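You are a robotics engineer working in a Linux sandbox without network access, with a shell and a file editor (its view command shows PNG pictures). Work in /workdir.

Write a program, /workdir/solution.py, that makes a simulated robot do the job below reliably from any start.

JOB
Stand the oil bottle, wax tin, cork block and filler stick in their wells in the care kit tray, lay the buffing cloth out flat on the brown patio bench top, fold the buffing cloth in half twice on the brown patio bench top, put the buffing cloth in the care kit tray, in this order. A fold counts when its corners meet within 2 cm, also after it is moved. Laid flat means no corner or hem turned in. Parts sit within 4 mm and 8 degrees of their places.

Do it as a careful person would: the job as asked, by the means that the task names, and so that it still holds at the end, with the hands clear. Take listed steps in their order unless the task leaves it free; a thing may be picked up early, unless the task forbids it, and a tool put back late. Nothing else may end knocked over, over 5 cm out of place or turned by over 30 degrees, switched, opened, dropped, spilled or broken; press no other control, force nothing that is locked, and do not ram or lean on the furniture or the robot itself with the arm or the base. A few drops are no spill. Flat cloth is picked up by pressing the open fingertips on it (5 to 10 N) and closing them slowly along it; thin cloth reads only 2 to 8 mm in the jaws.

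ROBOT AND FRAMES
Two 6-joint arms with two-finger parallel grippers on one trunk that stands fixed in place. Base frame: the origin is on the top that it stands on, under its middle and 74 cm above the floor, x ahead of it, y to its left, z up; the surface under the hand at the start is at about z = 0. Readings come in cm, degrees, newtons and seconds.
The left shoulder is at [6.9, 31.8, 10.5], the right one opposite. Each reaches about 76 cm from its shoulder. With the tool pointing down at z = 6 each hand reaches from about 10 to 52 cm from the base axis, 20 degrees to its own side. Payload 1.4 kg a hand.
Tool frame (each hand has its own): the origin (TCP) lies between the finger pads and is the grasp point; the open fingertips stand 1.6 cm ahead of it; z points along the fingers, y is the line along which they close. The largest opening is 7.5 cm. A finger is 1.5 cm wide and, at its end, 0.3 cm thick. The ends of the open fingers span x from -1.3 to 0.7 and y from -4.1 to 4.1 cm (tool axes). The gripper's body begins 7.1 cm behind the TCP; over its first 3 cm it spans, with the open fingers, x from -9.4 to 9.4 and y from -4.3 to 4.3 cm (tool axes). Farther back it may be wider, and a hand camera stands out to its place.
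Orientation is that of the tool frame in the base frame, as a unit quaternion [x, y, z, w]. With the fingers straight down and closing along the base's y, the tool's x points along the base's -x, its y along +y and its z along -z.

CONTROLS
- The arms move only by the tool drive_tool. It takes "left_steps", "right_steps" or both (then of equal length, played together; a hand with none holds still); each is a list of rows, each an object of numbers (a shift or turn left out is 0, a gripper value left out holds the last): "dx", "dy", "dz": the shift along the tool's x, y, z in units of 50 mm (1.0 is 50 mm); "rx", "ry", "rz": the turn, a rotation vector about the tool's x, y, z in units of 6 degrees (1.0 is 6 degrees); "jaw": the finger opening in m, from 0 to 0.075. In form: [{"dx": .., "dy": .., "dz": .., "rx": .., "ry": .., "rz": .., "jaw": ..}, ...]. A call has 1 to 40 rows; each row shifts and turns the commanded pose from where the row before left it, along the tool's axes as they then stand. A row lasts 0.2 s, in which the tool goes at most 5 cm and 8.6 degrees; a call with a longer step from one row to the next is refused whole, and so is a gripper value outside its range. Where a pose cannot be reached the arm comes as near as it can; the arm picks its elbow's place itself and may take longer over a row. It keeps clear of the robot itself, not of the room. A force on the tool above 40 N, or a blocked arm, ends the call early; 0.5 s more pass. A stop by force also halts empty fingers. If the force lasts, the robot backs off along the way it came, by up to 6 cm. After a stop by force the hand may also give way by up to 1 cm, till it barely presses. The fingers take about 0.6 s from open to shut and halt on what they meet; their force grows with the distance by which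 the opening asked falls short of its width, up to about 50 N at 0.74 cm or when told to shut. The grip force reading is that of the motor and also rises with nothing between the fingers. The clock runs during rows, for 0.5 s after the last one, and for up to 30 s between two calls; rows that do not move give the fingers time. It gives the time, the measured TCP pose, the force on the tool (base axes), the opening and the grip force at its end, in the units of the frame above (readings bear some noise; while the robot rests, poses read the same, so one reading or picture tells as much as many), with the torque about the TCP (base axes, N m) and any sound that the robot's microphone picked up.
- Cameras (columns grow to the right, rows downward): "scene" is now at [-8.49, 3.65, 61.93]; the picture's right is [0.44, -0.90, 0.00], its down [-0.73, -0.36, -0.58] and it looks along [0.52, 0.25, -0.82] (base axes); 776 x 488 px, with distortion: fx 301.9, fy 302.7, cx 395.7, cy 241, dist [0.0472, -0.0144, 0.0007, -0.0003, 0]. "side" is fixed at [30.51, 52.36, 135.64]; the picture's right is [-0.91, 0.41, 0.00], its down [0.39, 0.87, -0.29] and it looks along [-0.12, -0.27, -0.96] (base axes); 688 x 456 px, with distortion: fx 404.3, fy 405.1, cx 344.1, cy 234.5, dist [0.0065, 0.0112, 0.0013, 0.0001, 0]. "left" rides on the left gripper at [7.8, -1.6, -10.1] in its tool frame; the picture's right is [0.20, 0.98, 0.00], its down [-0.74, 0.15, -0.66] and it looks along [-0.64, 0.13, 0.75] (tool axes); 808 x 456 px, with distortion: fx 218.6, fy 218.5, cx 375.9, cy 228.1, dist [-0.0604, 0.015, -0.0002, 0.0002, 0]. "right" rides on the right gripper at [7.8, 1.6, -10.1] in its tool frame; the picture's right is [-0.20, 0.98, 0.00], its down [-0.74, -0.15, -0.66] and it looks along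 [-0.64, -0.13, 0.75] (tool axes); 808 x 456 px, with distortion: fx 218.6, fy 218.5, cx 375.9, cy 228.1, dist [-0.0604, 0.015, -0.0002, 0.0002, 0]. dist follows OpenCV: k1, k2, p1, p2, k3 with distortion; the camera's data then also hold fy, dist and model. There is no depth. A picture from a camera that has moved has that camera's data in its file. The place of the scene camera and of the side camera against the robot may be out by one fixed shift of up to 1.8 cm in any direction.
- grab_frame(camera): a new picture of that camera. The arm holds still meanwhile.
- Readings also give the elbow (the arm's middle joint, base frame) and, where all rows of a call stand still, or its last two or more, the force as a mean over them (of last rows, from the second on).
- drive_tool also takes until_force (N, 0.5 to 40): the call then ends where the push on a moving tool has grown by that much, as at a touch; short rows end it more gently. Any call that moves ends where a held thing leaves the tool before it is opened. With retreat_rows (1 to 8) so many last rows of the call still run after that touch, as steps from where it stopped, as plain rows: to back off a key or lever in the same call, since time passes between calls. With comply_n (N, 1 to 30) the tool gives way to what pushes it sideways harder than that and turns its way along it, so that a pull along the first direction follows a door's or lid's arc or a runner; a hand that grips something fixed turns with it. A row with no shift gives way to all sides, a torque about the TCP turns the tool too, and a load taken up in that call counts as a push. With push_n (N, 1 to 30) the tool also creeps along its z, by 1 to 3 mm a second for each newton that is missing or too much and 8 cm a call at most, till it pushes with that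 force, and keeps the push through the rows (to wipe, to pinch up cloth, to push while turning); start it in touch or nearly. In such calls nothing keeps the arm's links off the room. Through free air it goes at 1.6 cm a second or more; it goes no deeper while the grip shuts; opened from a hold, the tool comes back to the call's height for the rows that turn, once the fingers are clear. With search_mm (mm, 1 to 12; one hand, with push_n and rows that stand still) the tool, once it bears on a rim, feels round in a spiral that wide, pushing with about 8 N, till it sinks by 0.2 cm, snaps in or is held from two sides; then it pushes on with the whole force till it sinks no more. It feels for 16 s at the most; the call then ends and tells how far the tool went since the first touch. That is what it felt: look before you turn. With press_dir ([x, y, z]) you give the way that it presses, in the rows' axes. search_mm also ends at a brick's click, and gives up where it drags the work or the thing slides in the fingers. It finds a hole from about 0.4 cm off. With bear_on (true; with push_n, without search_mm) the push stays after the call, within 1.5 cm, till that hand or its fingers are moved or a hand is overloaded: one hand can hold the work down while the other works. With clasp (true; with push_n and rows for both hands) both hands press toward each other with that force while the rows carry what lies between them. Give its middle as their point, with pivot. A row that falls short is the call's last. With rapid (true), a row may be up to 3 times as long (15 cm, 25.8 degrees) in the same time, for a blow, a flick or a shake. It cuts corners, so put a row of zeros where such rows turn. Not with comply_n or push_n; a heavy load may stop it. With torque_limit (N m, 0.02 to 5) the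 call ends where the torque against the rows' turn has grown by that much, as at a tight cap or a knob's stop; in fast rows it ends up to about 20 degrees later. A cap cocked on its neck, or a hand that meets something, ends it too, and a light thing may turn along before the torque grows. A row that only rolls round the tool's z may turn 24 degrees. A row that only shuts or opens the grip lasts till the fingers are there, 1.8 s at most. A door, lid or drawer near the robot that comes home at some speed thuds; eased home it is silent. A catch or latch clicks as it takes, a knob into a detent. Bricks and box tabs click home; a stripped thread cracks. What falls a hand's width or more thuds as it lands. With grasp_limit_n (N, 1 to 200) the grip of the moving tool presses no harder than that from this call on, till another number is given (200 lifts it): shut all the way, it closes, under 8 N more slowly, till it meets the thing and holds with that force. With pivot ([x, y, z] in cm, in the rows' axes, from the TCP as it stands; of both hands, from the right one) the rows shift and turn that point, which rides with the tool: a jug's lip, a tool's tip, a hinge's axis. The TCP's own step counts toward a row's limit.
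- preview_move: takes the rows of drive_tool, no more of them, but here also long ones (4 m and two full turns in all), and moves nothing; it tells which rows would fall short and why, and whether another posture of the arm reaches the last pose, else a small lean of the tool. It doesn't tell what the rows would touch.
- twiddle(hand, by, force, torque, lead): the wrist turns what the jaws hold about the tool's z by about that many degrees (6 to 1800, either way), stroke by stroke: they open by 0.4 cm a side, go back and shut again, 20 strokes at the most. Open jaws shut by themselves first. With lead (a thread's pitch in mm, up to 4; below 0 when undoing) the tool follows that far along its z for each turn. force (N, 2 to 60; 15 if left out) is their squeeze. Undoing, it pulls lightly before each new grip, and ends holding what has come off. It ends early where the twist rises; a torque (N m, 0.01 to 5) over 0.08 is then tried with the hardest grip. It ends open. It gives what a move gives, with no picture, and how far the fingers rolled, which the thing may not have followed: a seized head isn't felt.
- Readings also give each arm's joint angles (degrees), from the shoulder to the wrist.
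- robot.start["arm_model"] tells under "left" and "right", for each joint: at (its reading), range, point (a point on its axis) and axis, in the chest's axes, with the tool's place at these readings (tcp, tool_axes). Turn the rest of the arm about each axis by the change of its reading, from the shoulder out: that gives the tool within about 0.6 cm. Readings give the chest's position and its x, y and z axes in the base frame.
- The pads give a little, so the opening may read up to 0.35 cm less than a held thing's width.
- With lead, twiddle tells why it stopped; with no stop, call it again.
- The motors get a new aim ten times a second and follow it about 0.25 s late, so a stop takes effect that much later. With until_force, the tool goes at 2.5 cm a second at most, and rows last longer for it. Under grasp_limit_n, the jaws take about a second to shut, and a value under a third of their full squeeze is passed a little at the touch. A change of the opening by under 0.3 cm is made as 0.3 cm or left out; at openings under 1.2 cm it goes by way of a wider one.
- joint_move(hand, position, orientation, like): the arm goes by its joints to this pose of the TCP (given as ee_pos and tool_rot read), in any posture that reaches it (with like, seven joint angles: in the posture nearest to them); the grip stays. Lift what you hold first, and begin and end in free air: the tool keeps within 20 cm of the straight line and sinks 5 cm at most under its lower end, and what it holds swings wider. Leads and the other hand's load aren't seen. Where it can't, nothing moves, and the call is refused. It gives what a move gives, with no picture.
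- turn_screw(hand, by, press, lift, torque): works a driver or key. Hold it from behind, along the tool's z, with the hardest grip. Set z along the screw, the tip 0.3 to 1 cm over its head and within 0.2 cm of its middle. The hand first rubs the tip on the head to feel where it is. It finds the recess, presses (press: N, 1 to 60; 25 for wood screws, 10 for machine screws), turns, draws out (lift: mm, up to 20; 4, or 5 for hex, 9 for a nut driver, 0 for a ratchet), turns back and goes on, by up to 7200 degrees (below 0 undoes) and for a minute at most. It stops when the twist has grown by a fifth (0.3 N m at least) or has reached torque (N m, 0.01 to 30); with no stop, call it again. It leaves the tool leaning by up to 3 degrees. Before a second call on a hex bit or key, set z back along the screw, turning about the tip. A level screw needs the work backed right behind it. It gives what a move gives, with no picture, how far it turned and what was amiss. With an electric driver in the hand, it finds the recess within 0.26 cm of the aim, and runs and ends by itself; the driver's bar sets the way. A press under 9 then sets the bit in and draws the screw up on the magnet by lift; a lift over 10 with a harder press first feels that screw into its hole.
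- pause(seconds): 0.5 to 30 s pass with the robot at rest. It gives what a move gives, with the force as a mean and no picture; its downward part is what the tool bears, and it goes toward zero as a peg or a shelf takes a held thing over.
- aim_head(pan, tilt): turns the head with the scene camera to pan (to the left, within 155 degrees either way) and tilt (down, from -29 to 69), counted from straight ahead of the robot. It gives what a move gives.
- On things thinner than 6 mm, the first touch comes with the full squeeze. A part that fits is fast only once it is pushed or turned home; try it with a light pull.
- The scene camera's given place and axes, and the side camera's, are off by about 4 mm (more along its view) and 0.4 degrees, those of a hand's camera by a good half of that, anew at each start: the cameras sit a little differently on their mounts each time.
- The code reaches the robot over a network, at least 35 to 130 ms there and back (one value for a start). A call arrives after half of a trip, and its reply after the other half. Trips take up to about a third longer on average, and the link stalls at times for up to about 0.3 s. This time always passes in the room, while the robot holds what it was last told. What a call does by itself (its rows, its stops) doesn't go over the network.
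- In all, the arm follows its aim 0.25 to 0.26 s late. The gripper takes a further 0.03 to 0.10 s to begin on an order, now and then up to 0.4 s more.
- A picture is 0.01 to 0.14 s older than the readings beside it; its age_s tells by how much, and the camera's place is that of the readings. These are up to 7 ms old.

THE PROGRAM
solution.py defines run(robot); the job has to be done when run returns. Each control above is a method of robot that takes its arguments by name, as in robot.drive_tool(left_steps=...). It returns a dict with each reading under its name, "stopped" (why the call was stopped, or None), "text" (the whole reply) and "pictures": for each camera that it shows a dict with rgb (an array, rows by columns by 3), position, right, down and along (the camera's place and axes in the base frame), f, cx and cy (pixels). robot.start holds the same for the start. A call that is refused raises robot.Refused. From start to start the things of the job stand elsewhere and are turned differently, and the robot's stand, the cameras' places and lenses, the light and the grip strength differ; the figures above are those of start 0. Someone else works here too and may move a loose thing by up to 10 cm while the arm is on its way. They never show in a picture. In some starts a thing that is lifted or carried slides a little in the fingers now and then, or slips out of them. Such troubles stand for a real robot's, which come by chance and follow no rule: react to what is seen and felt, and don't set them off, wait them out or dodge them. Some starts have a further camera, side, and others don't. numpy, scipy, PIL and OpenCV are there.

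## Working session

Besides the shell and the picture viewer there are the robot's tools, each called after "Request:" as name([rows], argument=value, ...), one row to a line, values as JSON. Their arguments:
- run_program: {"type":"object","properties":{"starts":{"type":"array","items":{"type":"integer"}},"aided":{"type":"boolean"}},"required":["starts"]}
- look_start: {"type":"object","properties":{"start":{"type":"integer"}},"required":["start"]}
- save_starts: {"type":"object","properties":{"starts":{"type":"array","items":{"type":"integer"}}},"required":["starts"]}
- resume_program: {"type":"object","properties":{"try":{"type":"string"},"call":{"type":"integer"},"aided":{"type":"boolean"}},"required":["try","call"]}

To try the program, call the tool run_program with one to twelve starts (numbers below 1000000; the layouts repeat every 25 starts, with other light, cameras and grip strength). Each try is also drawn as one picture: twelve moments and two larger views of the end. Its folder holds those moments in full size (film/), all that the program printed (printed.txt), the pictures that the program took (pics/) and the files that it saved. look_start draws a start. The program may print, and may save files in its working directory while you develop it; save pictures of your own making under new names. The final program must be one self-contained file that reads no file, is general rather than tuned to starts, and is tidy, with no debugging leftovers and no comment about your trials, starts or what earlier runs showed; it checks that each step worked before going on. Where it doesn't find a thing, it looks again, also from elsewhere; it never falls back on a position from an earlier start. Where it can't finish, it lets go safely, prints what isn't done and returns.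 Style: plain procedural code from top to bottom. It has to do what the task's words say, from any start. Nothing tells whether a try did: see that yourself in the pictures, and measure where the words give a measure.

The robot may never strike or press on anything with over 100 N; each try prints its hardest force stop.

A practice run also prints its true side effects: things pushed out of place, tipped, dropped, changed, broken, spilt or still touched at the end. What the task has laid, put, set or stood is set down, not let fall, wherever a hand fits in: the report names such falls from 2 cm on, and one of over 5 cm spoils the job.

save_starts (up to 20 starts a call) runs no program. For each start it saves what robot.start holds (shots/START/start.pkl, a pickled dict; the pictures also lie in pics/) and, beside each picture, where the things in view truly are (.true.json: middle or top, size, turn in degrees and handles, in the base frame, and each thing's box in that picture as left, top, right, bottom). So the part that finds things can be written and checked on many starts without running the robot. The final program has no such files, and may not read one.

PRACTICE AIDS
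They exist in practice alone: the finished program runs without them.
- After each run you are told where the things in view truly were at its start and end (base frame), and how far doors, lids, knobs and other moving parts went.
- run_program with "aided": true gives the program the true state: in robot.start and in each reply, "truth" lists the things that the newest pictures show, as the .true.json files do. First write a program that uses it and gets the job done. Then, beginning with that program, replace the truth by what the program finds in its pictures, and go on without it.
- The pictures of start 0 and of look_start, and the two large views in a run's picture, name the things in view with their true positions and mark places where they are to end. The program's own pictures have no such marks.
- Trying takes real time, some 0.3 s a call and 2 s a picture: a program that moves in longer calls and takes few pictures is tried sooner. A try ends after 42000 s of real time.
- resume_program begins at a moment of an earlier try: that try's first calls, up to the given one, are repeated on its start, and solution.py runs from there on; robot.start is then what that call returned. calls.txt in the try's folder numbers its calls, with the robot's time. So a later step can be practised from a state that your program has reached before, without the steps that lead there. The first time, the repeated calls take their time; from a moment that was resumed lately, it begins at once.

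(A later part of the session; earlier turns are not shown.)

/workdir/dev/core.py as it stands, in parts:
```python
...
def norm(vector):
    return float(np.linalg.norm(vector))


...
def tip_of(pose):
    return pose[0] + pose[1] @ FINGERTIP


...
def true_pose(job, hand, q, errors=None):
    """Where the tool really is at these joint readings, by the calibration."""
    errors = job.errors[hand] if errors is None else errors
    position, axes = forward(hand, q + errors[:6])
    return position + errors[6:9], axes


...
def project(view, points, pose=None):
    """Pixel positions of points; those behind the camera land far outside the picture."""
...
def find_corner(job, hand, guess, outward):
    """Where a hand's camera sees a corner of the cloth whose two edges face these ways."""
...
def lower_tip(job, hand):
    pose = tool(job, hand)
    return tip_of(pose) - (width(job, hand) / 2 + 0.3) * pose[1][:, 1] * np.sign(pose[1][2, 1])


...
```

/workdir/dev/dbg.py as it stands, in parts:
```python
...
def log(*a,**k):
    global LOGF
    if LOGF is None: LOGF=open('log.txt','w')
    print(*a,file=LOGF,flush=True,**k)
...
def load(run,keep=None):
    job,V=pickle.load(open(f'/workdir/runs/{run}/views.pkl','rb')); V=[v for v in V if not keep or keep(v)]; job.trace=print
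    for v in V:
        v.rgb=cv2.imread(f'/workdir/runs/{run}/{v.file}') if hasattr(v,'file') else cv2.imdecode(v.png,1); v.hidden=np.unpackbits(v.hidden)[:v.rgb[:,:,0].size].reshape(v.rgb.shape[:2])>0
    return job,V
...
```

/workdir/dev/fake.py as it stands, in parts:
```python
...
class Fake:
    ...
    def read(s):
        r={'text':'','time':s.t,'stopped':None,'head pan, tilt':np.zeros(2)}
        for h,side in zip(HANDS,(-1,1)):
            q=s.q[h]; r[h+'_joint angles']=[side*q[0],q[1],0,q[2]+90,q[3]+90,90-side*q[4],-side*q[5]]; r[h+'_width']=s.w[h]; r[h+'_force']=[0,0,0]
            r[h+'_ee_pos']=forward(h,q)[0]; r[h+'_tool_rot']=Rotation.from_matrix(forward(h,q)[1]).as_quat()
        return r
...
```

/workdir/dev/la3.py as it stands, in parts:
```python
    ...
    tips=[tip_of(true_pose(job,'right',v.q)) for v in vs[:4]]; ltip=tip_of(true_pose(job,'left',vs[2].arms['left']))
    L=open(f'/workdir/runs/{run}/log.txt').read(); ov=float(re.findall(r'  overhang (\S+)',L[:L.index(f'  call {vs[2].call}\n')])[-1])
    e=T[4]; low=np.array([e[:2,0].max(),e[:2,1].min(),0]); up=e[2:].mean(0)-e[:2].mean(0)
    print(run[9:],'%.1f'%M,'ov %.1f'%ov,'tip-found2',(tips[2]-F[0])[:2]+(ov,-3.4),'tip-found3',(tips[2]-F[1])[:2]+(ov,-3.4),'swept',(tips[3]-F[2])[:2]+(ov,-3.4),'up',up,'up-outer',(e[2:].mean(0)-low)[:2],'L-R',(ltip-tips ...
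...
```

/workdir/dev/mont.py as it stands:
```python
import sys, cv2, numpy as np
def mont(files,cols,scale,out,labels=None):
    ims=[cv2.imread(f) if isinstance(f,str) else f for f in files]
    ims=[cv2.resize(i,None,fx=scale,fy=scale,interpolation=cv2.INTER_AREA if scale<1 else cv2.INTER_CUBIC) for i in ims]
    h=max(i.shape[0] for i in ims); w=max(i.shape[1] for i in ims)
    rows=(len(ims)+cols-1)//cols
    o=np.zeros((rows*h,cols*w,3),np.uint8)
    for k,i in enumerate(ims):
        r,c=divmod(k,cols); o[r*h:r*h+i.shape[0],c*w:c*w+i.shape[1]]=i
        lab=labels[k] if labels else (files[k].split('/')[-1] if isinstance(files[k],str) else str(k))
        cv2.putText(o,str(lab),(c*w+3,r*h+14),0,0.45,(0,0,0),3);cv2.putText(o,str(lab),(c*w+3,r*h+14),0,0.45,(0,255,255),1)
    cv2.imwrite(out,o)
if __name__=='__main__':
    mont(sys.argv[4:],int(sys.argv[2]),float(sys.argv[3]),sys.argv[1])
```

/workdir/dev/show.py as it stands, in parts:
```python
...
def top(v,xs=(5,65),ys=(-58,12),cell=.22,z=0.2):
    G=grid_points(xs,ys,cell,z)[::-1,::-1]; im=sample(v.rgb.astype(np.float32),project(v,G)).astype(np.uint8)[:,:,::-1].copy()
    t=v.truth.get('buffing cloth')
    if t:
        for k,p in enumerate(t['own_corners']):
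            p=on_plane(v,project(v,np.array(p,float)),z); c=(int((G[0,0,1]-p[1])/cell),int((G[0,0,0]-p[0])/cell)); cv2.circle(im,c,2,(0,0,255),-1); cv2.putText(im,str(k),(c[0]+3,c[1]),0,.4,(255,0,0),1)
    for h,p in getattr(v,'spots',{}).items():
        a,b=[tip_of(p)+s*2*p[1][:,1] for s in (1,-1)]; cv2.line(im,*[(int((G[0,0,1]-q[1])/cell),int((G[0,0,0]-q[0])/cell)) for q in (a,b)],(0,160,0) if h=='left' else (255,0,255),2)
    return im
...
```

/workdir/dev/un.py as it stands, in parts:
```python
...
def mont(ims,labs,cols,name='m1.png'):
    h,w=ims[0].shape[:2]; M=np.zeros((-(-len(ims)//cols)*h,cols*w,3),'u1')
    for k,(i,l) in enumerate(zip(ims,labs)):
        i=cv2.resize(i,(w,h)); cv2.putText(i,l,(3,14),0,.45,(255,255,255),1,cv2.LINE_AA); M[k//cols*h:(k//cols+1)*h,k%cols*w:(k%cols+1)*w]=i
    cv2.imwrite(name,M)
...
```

View /workdir/dev/m1.png

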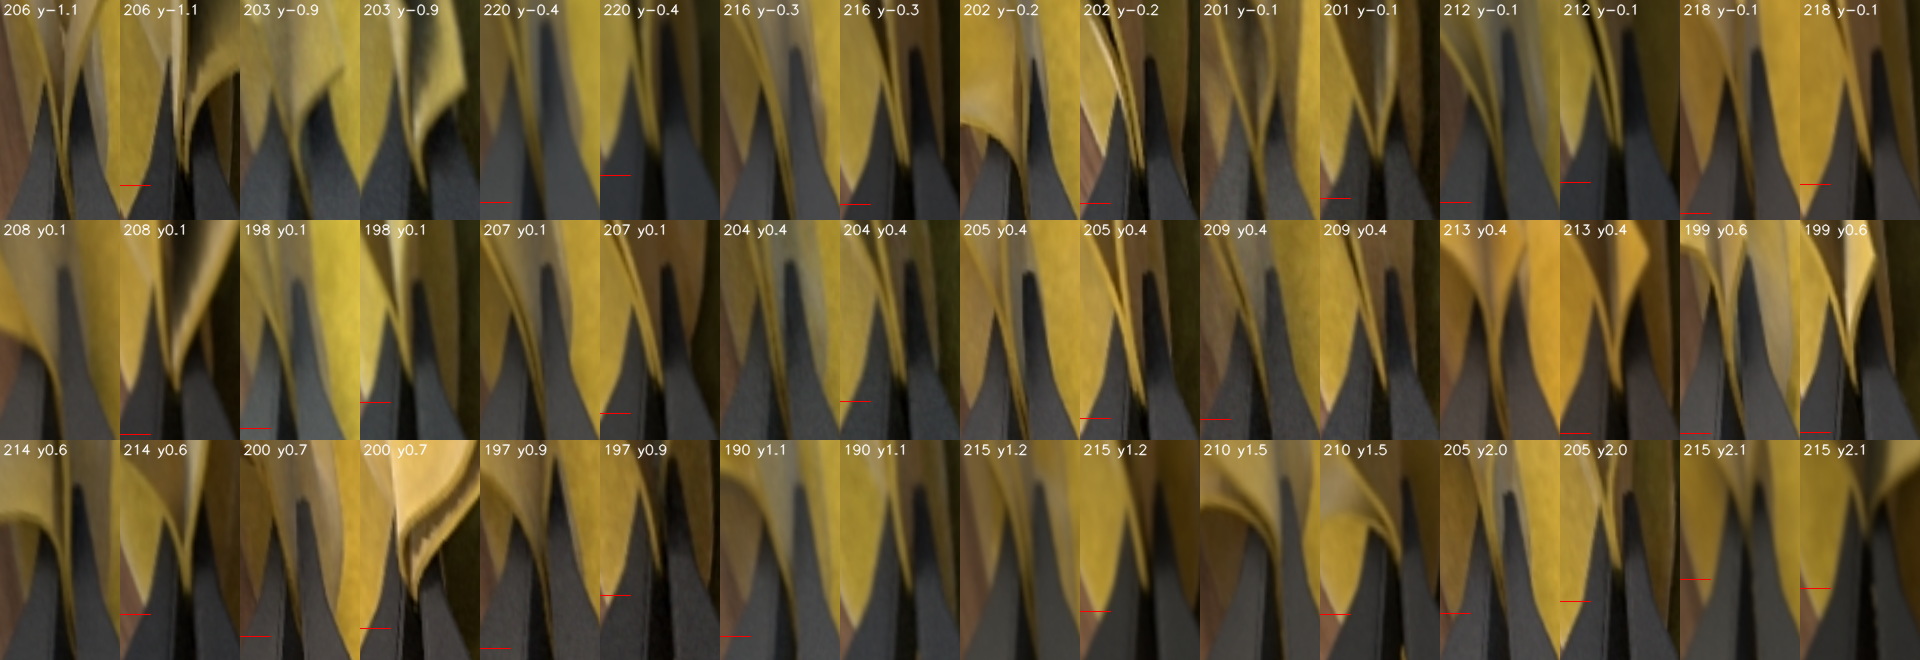

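```bash
cd /workdir/dev; cat > la5.py <<'EOF'
from show import *
import un
np.set_printoptions(precision=1,suppress=True,linewidth=250,sign=' ',floatmode='fixed')
rows=pickle.load(open('la.pkl','rb')); X=np.load('la.npy'); R=[]
for k in range(len(rows)):
    M,run,vs,jobs=rows[k]; job=jobs[2]; D=[];T=[];P=[]
    for v,j in zip(vs[8:12],jobs[5:9]):
        core.look=lambda job,h:v; j.reading=v.reading; j.trace=lambda *a,**k:None; T.append(np.array(v.truth['buffing cloth']['own_corners'],float)[job.order]); P.append(lower_tip(j,'right'))
        D.append((P[-1]-find_corner(j,'right',T[0][2],(np.array([-1.,0,0]),np.array([0,-1.,0]))))[1])
    L=open(f'/workdir/runs/{run}/log.txt').read(); L=L[:L.index(f'  call {vs[2].call}\n')]
    R.append((D[2],k,f"{run[9:]} {M:.1f} d {np.array(D[:3])} in {(T[1]-T[0])[2:].ravel()} deep {(T[2]-T[0])[2:].ravel()} shut {(T[3]-T[0])[2:,:2].ravel()} tip in {P[1]-P[0]} deep {P[2]-P[0]} ply {(T[0][3]-T[0][2])[:2]} arch "+re.findall(r'  arch .*\] (\S+)',L)[-1]+' ex '+re.findall(r'  excess (\S+)',L)[-1]))
R.sort(); I=[];L=[]
for r in R: print(r[2])
for d,k,_ in R[:7]+R[-5:]:
    M,run,vs,jobs=rows[k]
    for v in vs[8:11]:
        im=np.clip(v.rgb[...,::-1]/255.,0,1)**.7*255; t=project(v,tip_of(true_pose(jobs[2],'right',v.q))).astype(int)
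        I.append(cv2.resize(im[t[1]-85:t[1]+95,t[0]-140:t[0]+80].astype('u1'),(290,237),interpolation=cv2.INTER_CUBIC)); L.append(f'{run[9:]} d{d:.1f} {v.tag}')
un.mont(I,L,6)
EOF
python3 la5.py
```

```text
215 2.6 d [-2.5  1.6  0.6] in [ 0.1  0.0  0.0  0.4 -0.1  0.0] deep [-2.4  2.0  1.2 -2.3  1.9  0.6] shut [-2.5  3.0 -1.9  2.4] tip in [ 0.1  4.1  0.0] deep [-3.0  5.4  0.0] ply [ 0.8 -0.7] arch 0.39 ex 3.74
205 2.6 d [-2.1  0.6  0.7] in [ 0.0  0.2  0.2  0.1  0.2  0.4] deep [-0.4  0.8  0.1 -0.2  0.9  0.4] shut [-1.7  1.9 -1.6  1.9] tip in [-2.1  3.2  0.1] deep [-3.2  4.1  0.0] ply [-0.1 -1.1] arch 0.39 ex 2.0
199 2.3 d [-1.4  1.5  1.2] in [-0.1  0.0 -0.1  0.1 -0.1  0.0] deep [-1.9  0.7  0.3 -1.5  0.4  0.0] shut [-1.9  1.4 -1.5  0.7] tip in [-1.2  2.8  0.0] deep [-3.1  3.8 -0.0] ply [-0.8  0.1] arch 0.67 ex 2.71
197 1.9 d [-1.8  1.0  1.4] in [ 0.0  0.0 -0.1  0.0  0.0  0.0] deep [-1.5  0.7  0.2 -1.5  0.7  0.0] shut [-1.7  1.3 -1.2  1.1] tip in [-0.1  2.9  0.0] deep [-4.4  4.5  0.1] ply [ 0.3 -0.9] arch 0.63 ex 4.44
213 1.8 d [-1.6  1.5  1.5] in [-0.1  0.0 -0.2  0.1 -0.2 -0.3] deep [-2.0  0.9  0.4 -1.8  0.6  0.1] shut [-2.1  1.3 -2.1  1.1] tip in [ 0.2  2.7 -0.0] deep [-3.7  3.8  0.1] ply [-0.8 -0.7] arch 0.55 ex 4.55
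218 1.7 d [-2.2  0.9  1.7] in [ 0.0  0.0  0.1  0.0  0.1  0.0] deep [-1.7  0.3 -0.4 -1.6  0.3 -0.7] shut [-1.9  1.1 -1.5  0.8] tip in [-1.1  3.0  0.0] deep [-3.0  3.8  0.0] ply [-0.4  0.0] arch 0.68 ex 3.05
206 2.5 d [-1.0  1.7  1.8] in [ 0.0  0.0  0.0  0.1  0.0  0.0] deep [-1.7  0.6  0.3 -1.7  0.7  0.3] shut [-1.5  0.8 -1.4  0.9] tip in [ 0.1  2.7 -0.0] deep [-3.6  3.9  0.1] ply [ 0.2 -0.1] arch 0.66 ex 3.78
207 1.5 d [-0.7  1.2  1.9] in [ 0.0  0.0  0.0  0.0  0.0  0.0] deep [-1.0  0.2 -0.4 -0.9  0.2  0.0] shut [-1.4  0.9 -1.3  0.9] tip in [-2.1  2.0  0.1] deep [-3.4  2.9  0.1] ply [ 0.2  0.0] arch 0.56 ex 2.56
204 1.1 d [-1.2  1.6  1.9] in [ 0.0  0.0  0.0  0.0  0.0  0.0] deep [-0.7  0.3  0.2 -0.6  0.3  0.3] shut [-1.2  1.2 -1.0  1.0] tip in [-1.6  2.9  0.0] deep [-3.6  3.8  0.1] ply [-0.2 -0.5] arch 0.68 ex 2.62
190 2.2 d [-1.7  0.1  1.9] in [ 0.3  0.4  1.5  0.6  0.4  1.6] deep [-0.4  0.4  0.2 -0.1  0.6  0.3] shut [-2.1  1.8 -1.3  1.5] tip in [-2.3  3.7  0.1] deep [-3.2  4.4  0.1] ply [-0.1 -0.1] arch 0.45 ex 1.97
202 1.3 d [-2.3  0.9  2.0] in [ 0.0  0.0  0.1  0.0  0.0  0.1] deep [-2.4  0.6 -0.2 -2.3  0.6 -0.4] shut [-2.4  1.6 -2.1  0.8] tip in [-0.7  3.3  0.1] deep [-3.2  4.4  0.1] ply [ 0.0 -0.2] arch 0.51 ex 3.12
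210 3.2 d [-2.3  1.7  2.1] in [ 0.0  0.1  0.1  0.0 -0.1 -0.1] deep [-2.8  0.8 -0.6 -2.5  1.0 -0.3] shut [-3.3  1.8 -3.0  1.6] tip in [-0.2  3.8  0.1] deep [-3.4  4.9  0.1] ply [-0.9 -1.0] arch 0.53 ex 4.37
200 1.5 d [-1.3  1.8  2.1] in [ 0.0  0.0 -0.1  0.0  0.0  0.0] deep [-1.6  0.6 -0.6 -1.6  0.7  0.0] shut [-2.2  1.6 -2.2  1.5] tip in [ 0.0  3.1  0.0] deep [-2.8  3.9  0.0] ply [ 0.2 -0.1] arch 0.65 ex 4.12
216 0.7 d [-1.1  1.3  2.1] in [ 0.0  0.0  0.1  0.0  0.0  0.0] deep [-2.2  0.8 -0.1 -1.7  0.7  0.0] shut [-2.3  1.8 -1.8  1.3] tip in [ 0.4  2.3 -0.0] deep [-3.4  3.7  0.0] ply [-0.5  0.1] arch 0.63 ex 4.77
208 1.8 d [-0.4  1.9  2.2] in [ 0.0  0.0  0.0  0.1 -0.1  0.0] deep [-1.8  0.8  0.0 -1.6  0.8  0.0] shut [-1.6  0.9 -1.5  0.9] tip in [-0.2  2.5  0.0] deep [-3.4  3.4  0.0] ply [ 0.0  0.3] arch 0.7 ex 3.71
198 1.0 d [-1.5  1.5  2.2] in [ 0.0  0.0 -0.1  0.0  0.0  0.0] deep [-1.0  0.3 -0.2 -0.9  0.2  0.0] shut [-1.8  1.5 -1.4  1.0] tip in [-0.9  2.9  0.1] deep [-2.1  3.8  0.0] ply [-0.6  0.0] arch 0.7 ex 2.25
205 1.6 d [-1.4  1.6  2.2] in [ 0.0  0.0  0.0  0.0  0.0  0.0] deep [-1.1  0.1  0.0 -1.2  0.2  0.0] shut [-1.4  0.5 -1.3  0.7] tip in [-1.5  3.1  0.1] deep [-3.9  3.9  0.0] ply [ 0.2  0.1] arch 0.7 ex 3.52
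215 1.9 d [-2.3  1.4  2.2] in [-0.1 -0.1  0.1  0.0 -0.1  0.0] deep [-1.6  0.5 -0.1 -1.4  0.5  0.0] shut [-1.9  0.9 -2.0  1.2] tip in [-0.1  3.7  0.0] deep [-3.3  5.0  0.0] ply [ 0.5 -1.0] arch 0.6 ex 4.34
220 0.7 d [-2.0  1.8  2.3] in [ 0.0  0.0  0.0  0.0  0.0  0.0] deep [-1.8  0.9  0.2 -1.6  0.9  0.0] shut [-1.9  1.8 -1.5  1.5] tip in [ 0.8  3.6 -0.0] deep [-2.9  5.0  0.0] ply [-0.5 -0.2] arch 0.5 ex 4.37
214 2.8 d [-1.2  1.7  2.3] in [ 0.0  0.0  0.0  0.1  0.0  0.0] deep [-1.9  1.0  0.0 -1.7  1.0  0.0] shut [-2.4  2.2 -2.7  1.8] tip in [-0.1  3.0  0.1] deep [-3.2  4.2  0.0] ply [ 0.1 -0.2] arch 0.68 ex 4.31
212 1.4 d [-1.2  1.6  2.3] in [ 0.0  0.0  0.0  0.0  0.0  0.1] deep [-0.8  0.1  0.0 -1.0  0.2  0.2] shut [-1.1  0.9 -1.2  0.8] tip in [-0.2  2.9  0.0] deep [-2.9  3.8  0.0] ply [-0.2  0.5] arch 0.7 ex 3.44
209 0.9 d [-0.8  1.3  2.4] in [ 0.1  0.0 -0.1  0.0  0.1  0.3] deep [-1.2  0.4 -0.7 -1.1  0.5 -0.5] shut [-1.6  0.7 -1.3  0.9] tip in [-1.7  2.5  0.0] deep [-3.7  3.3  0.0] ply [-0.2 -0.1] arch 0.42 ex 2.94
201 0.9 d [-1.2  1.7  2.4] in [ 0.1 -0.1 -0.4  0.1 -0.1 -0.2] deep [-1.8  0.6 -0.3 -1.4  0.5 -0.4] shut [-1.6  1.4 -1.7  0.9] tip in [-0.1  3.1  0.0] deep [-3.3  4.0  0.0] ply [-0.2  0.0] arch 0.38 ex 4.57
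203 1.3 d [-1.1  2.2  2.4] in [ 0.0  0.0 -0.1  0.2 -0.1 -0.1] deep [-1.7  1.1  1.1 -1.3  0.6  0.5] shut [-1.8  1.4 -1.5  1.4] tip in [-1.3  3.3 -0.0] deep [-3.7  4.2 -0.0] ply [ 0.1  0.0] arch 0.54 ex 3.18
```

View /workdir/dev/m1.png

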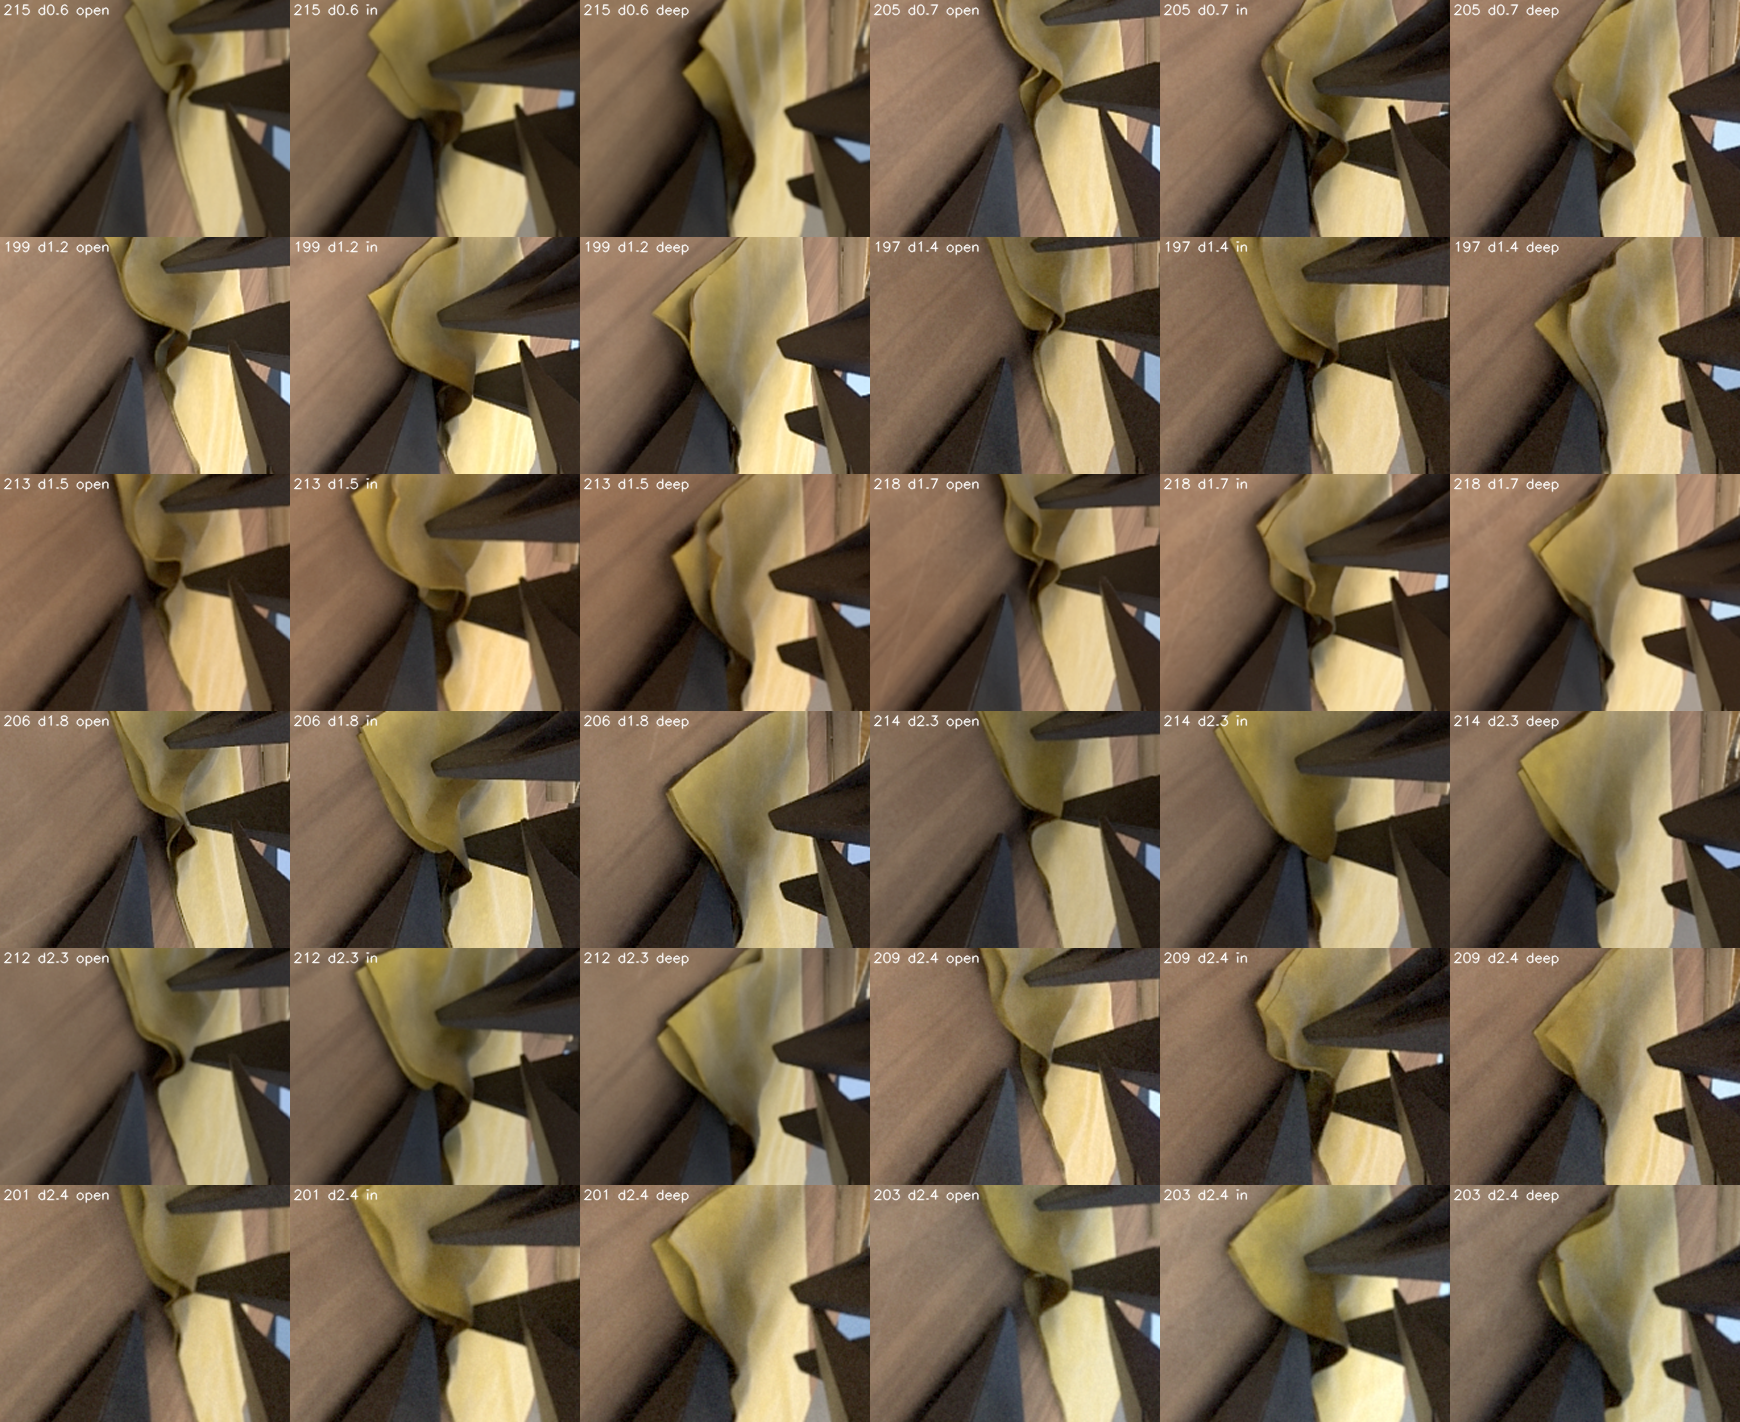

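```bash
cd /workdir/dev; cat > la6.py <<'EOF'
from show import *
np.set_printoptions(precision=1,suppress=True,linewidth=250,sign=' ',floatmode='fixed')
rows=pickle.load(open('la.pkl','rb')); X=np.load('la.npy'); E=[];D=[]
for k in range(len(rows)):
    M,run,vs,jobs=rows[k]; job=jobs[2]; v=vs[10]; core.look=lambda job,h:v; j=jobs[7]; j.reading=v.reading; j.trace=lambda *a,**k:None; j2=jobs[8]; j2.reading=vs[11].reading
    T=np.array(vs[8].truth['buffing cloth']['own_corners'],float)[job.order]; g=T[2:].min(0)-(1.3,0,0)
    ds=[(lower_tip(j2,'right')-find_corner(j,'right',g+(s,0,0),(np.array([-1.,0,0]),np.array([0,-1.,0]))))[1] for s in(0,-.7,.7)]
    print(run[9:],np.array(ds)); D.append(ds[0]); E.append(np.array(vs[4].truth['buffing cloth']['own_corners'],float)[job.order])
E=np.array(E); D=np.array(D); ov=X[:,4]
def sim(name,dx,dy):
    C=E.copy(); C[:,2:,0]+=(dx+0*D)[:,None]; C[:,2:,1]+=(dy+0*D)[:,None]; M=np.linalg.norm(C[:,:,None]-C[:,None],axis=-1).max((1,2)); print(name.ljust(22),'mean %.2f'%M.mean(),(M>2).sum(),(M>1.7).sum(),M)
sim('none',0,0)
for hi in(3.4,3.2,3.0,2.8): sim(f'const {hi}',0,hi-3.4)
for hi in(3.4,3.2,3.0): sim(f'clip {hi}',0,np.clip(D,1.9,hi)-3.4)
for k in(1,.5,0):
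    for b in(0,.3,.5,.7): sim(f'clip 3.1 k{k} b{b}',ov-(3+b+k*(ov-3)),np.clip(D,1.9,3.1)-3.4)
EOF
python3 la6.py; diff src_218/78_flip.py src/78_flip.py; ls -d src_*
```

```text
220 [ 3.6  3.6  3.6]
216 [ 3.5  3.5  3.5]
209 [ 3.7  3.7  3.7]
201 [ 3.5  3.5  3.5]
198 [ 3.5  3.5  3.5]
204 [ 3.2  3.2  3.2]
202 [ 3.1  3.1  3.1]
203 [ 3.8  3.8  3.8]
212 [ 3.5  3.5  3.5]
207 [ 3.2  3.2  3.2]
200 [ 3.5  3.5  3.5]
205 [ 3.4  3.5  3.4]
218 [ 3.0  3.0  3.0]
213 [ 2.7  2.7  2.7]
208 [ 3.2  3.2  3.2]
197 [ 3.5  3.5  3.5]
215 [ 3.4  3.4  3.4]
190 [ 3.3  3.4  3.3]
199 [ 2.4  2.4  2.4]
206 [ 3.0  3.0  3.0]
205 [ 1.9  1.8  1.9]
215 [ 4.8  2.0  4.8]
214 [ 3.4  3.4  3.4]
210 [ 3.2  3.2  3.2]
none                   mean 1.72 7 12 [ 0.7  0.7  0.9  0.9  1.0  1.1  1.3  1.3  1.4  1.5  1.5  1.6  1.7  1.8  1.8  1.9  1.9  2.2  2.3  2.5  2.6  2.6  2.8  3.2]
const 3.4              mean 1.72 7 12 [ 0.7  0.7  0.9  0.9  1.0  1.1  1.3  1.3  1.4  1.5  1.5  1.6  1.7  1.8  1.8  1.9  1.9  2.2  2.3  2.5  2.6  2.6  2.8  3.2]
const 3.2              mean 1.67 7 12 [ 0.9  0.9  0.8  1.0  1.0  1.0  1.3  1.4  1.4  1.4  1.4  1.5  1.7  1.8  1.8  1.8  1.8  2.0  2.2  2.6  2.4  2.4  2.7  3.0]
const 3.0              mean 1.65 6 10 [ 1.0  1.1  0.7  1.0  0.9  1.0  1.3  1.6  1.5  1.4  1.3  1.4  1.7  1.8  1.7  1.7  1.6  1.9  2.2  2.8  2.2  2.2  2.7  2.9]
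const 2.8              mean 1.66 6 11 [ 1.2  1.3  0.8  1.1  0.9  1.0  1.4  1.8  1.6  1.3  1.2  1.5  1.7  1.8  1.7  1.6  1.5  1.7  2.1  3.0  2.0  2.0  2.6  2.8]
clip 3.4               mean 1.67 6 11 [ 0.7  0.7  0.9  0.9  1.0  1.0  1.3  1.3  1.4  1.4  1.5  1.6  1.7  1.8  1.8  1.9  1.9  2.2  2.1  2.8  1.6  2.6  2.8  3.0]
clip 3.2               mean 1.65 6 11 [ 0.9  0.9  0.8  1.0  1.0  1.0  1.3  1.4  1.4  1.4  1.4  1.5  1.7  1.8  1.8  1.8  1.8  2.0  2.1  2.8  1.6  2.4  2.7  3.0]
clip 3.0               mean 1.63 5 9 [ 1.0  1.1  0.7  1.0  0.9  1.0  1.3  1.6  1.5  1.4  1.3  1.4  1.7  1.8  1.7  1.7  1.6  1.9  2.1  2.8  1.6  2.2  2.7  2.9]
clip 3.1 k1 b0         mean 1.63 5 10 [ 0.9  1.0  0.7  1.0  0.9  1.0  1.3  1.5  1.5  1.4  1.3  1.4  1.7  1.8  1.8  1.7  1.7  2.0  2.1  2.8  1.6  2.3  2.7  3.0]
clip 3.1 k1 b0.3       mean 1.56 5 7 [ 1.1  1.0  0.8  0.9  0.9  0.9  1.5  1.4  1.2  1.1  1.3  1.4  1.5  1.6  1.5  1.5  1.7  1.9  2.1  2.7  1.3  2.4  2.5  3.0]
clip 3.1 k1 b0.5       mean 1.55 5 7 [ 1.2  1.0  0.9  1.0  0.9  1.0  1.6  1.4  1.0  1.0  1.3  1.5  1.4  1.5  1.3  1.4  1.8  1.9  2.2  2.6  1.2  2.4  2.5  3.0]
clip 3.1 k1 b0.7       mean 1.57 5 8 [ 1.4  1.1  1.1  1.0  0.9  1.1  1.8  1.4  0.9  0.8  1.3  1.6  1.4  1.5  1.3  1.3  1.8  1.9  2.2  2.6  1.0  2.5  2.4  3.1]
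clip 3.1 k0.5 b0       mean 1.60 5 7 [ 1.0  1.0  0.7  1.0  0.9  1.0  1.2  1.4  1.3  1.2  1.4  1.4  1.7  1.7  1.8  1.6  1.7  1.9  2.1  2.8  1.3  2.3  2.7  3.1]
clip 3.1 k0.5 b0.3     mean 1.52 5 7 [ 1.0  1.0  0.8  1.0  0.9  1.0  1.3  1.4  1.1  1.0  1.3  1.5  1.5  1.5  1.5  1.4  1.7  1.9  2.1  2.7  1.1  2.3  2.6  2.9]
clip 3.1 k0.5 b0.5     mean 1.51 5 7 [ 1.1  1.1  0.9  1.0  0.9  1.1  1.4  1.4  0.9  0.8  1.3  1.6  1.4  1.5  1.3  1.3  1.8  1.9  2.1  2.6  0.9  2.4  2.5  3.0]
clip 3.1 k0.5 b0.7     mean 1.54 5 7 [ 1.3  1.1  1.1  1.0  1.0  1.2  1.6  1.5  0.8  0.8  1.3  1.7  1.4  1.5  1.3  1.2  1.8  1.9  2.2  2.6  0.9  2.5  2.4  3.0]
clip 3.1 k0 b0         mean 1.59 5 7 [ 1.0  1.0  0.7  1.1  0.9  0.9  1.2  1.4  1.2  1.1  1.5  1.4  1.7  1.5  1.9  1.5  1.7  1.9  2.1  2.8  1.1  2.3  2.8  3.6]
clip 3.1 k0 b0.3       mean 1.52 5 7 [ 0.9  1.0  0.8  1.0  0.9  1.1  1.2  1.4  0.9  0.9  1.4  1.6  1.5  1.5  1.6  1.3  1.7  1.9  2.1  2.7  0.9  2.3  2.6  3.3]
clip 3.1 k0 b0.5       mean 1.52 5 7 [ 1.0  1.1  0.9  0.9  0.9  1.2  1.3  1.5  0.8  0.8  1.3  1.7  1.4  1.5  1.4  1.2  1.8  1.9  2.1  2.6  0.9  2.4  2.5  3.1]
clip 3.1 k0 b0.7       mean 1.54 5 8 [ 1.2  1.2  1.1  1.0  1.0  1.3  1.4  1.6  0.7  0.9  1.3  1.8  1.4  1.5  1.3  1.3  1.9  1.9  2.2  2.6  0.9  2.4  2.4  3.0]
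25c25,26
<     closed, open_ = ([corners[np.argmax(corners @ (end + side))] - 0.25 * (end + side) for end in (-along, along)] for side in (across, -across))
---
>     closed, open_ = ([corners[np.argmax(corners @ (end + side))] - 0.25 * (end + side) for end in (-along, along)]
>                      for side in (across, -across))
46c47,48
<     follow(job, {hand: [must_reach(job, hand, side_pose(job, hand, axes, tip + share * shift, SIDE_OPENING * (1 - share))) for share in shares]},
---
>     follow(job, {hand: [must_reach(job, hand, side_pose(job, hand, axes, tip + share * shift, SIDE_OPENING * (1 - share)))
>                         for share in shares]},
142c144,145
<         follow(job, joint_paths(job, {"left": [nudge(spot(corner, opening), (*(3.5 * UP - 3 * strip.across), 0, 0, 0))]}), {"left": opening})
---
>         follow(job, joint_paths(job, {"left": [nudge(spot(corner, opening), (*(3.5 * UP - 3 * strip.across), 0, 0, 0))]}),
>                {"left": opening})
167c170
<     offsets = {"left": -3 * along - 1.6 * across, "right": 3.4 * across - overhang * along}
---
>     offsets = {"left": -3 * along - 1.2 * across, "right": 3.4 * across - overhang * along}
src_198
src_203
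src_207
src_216
src_217
src_218
src_219
src_bak_144
src_bak_153
src_bak_186
```

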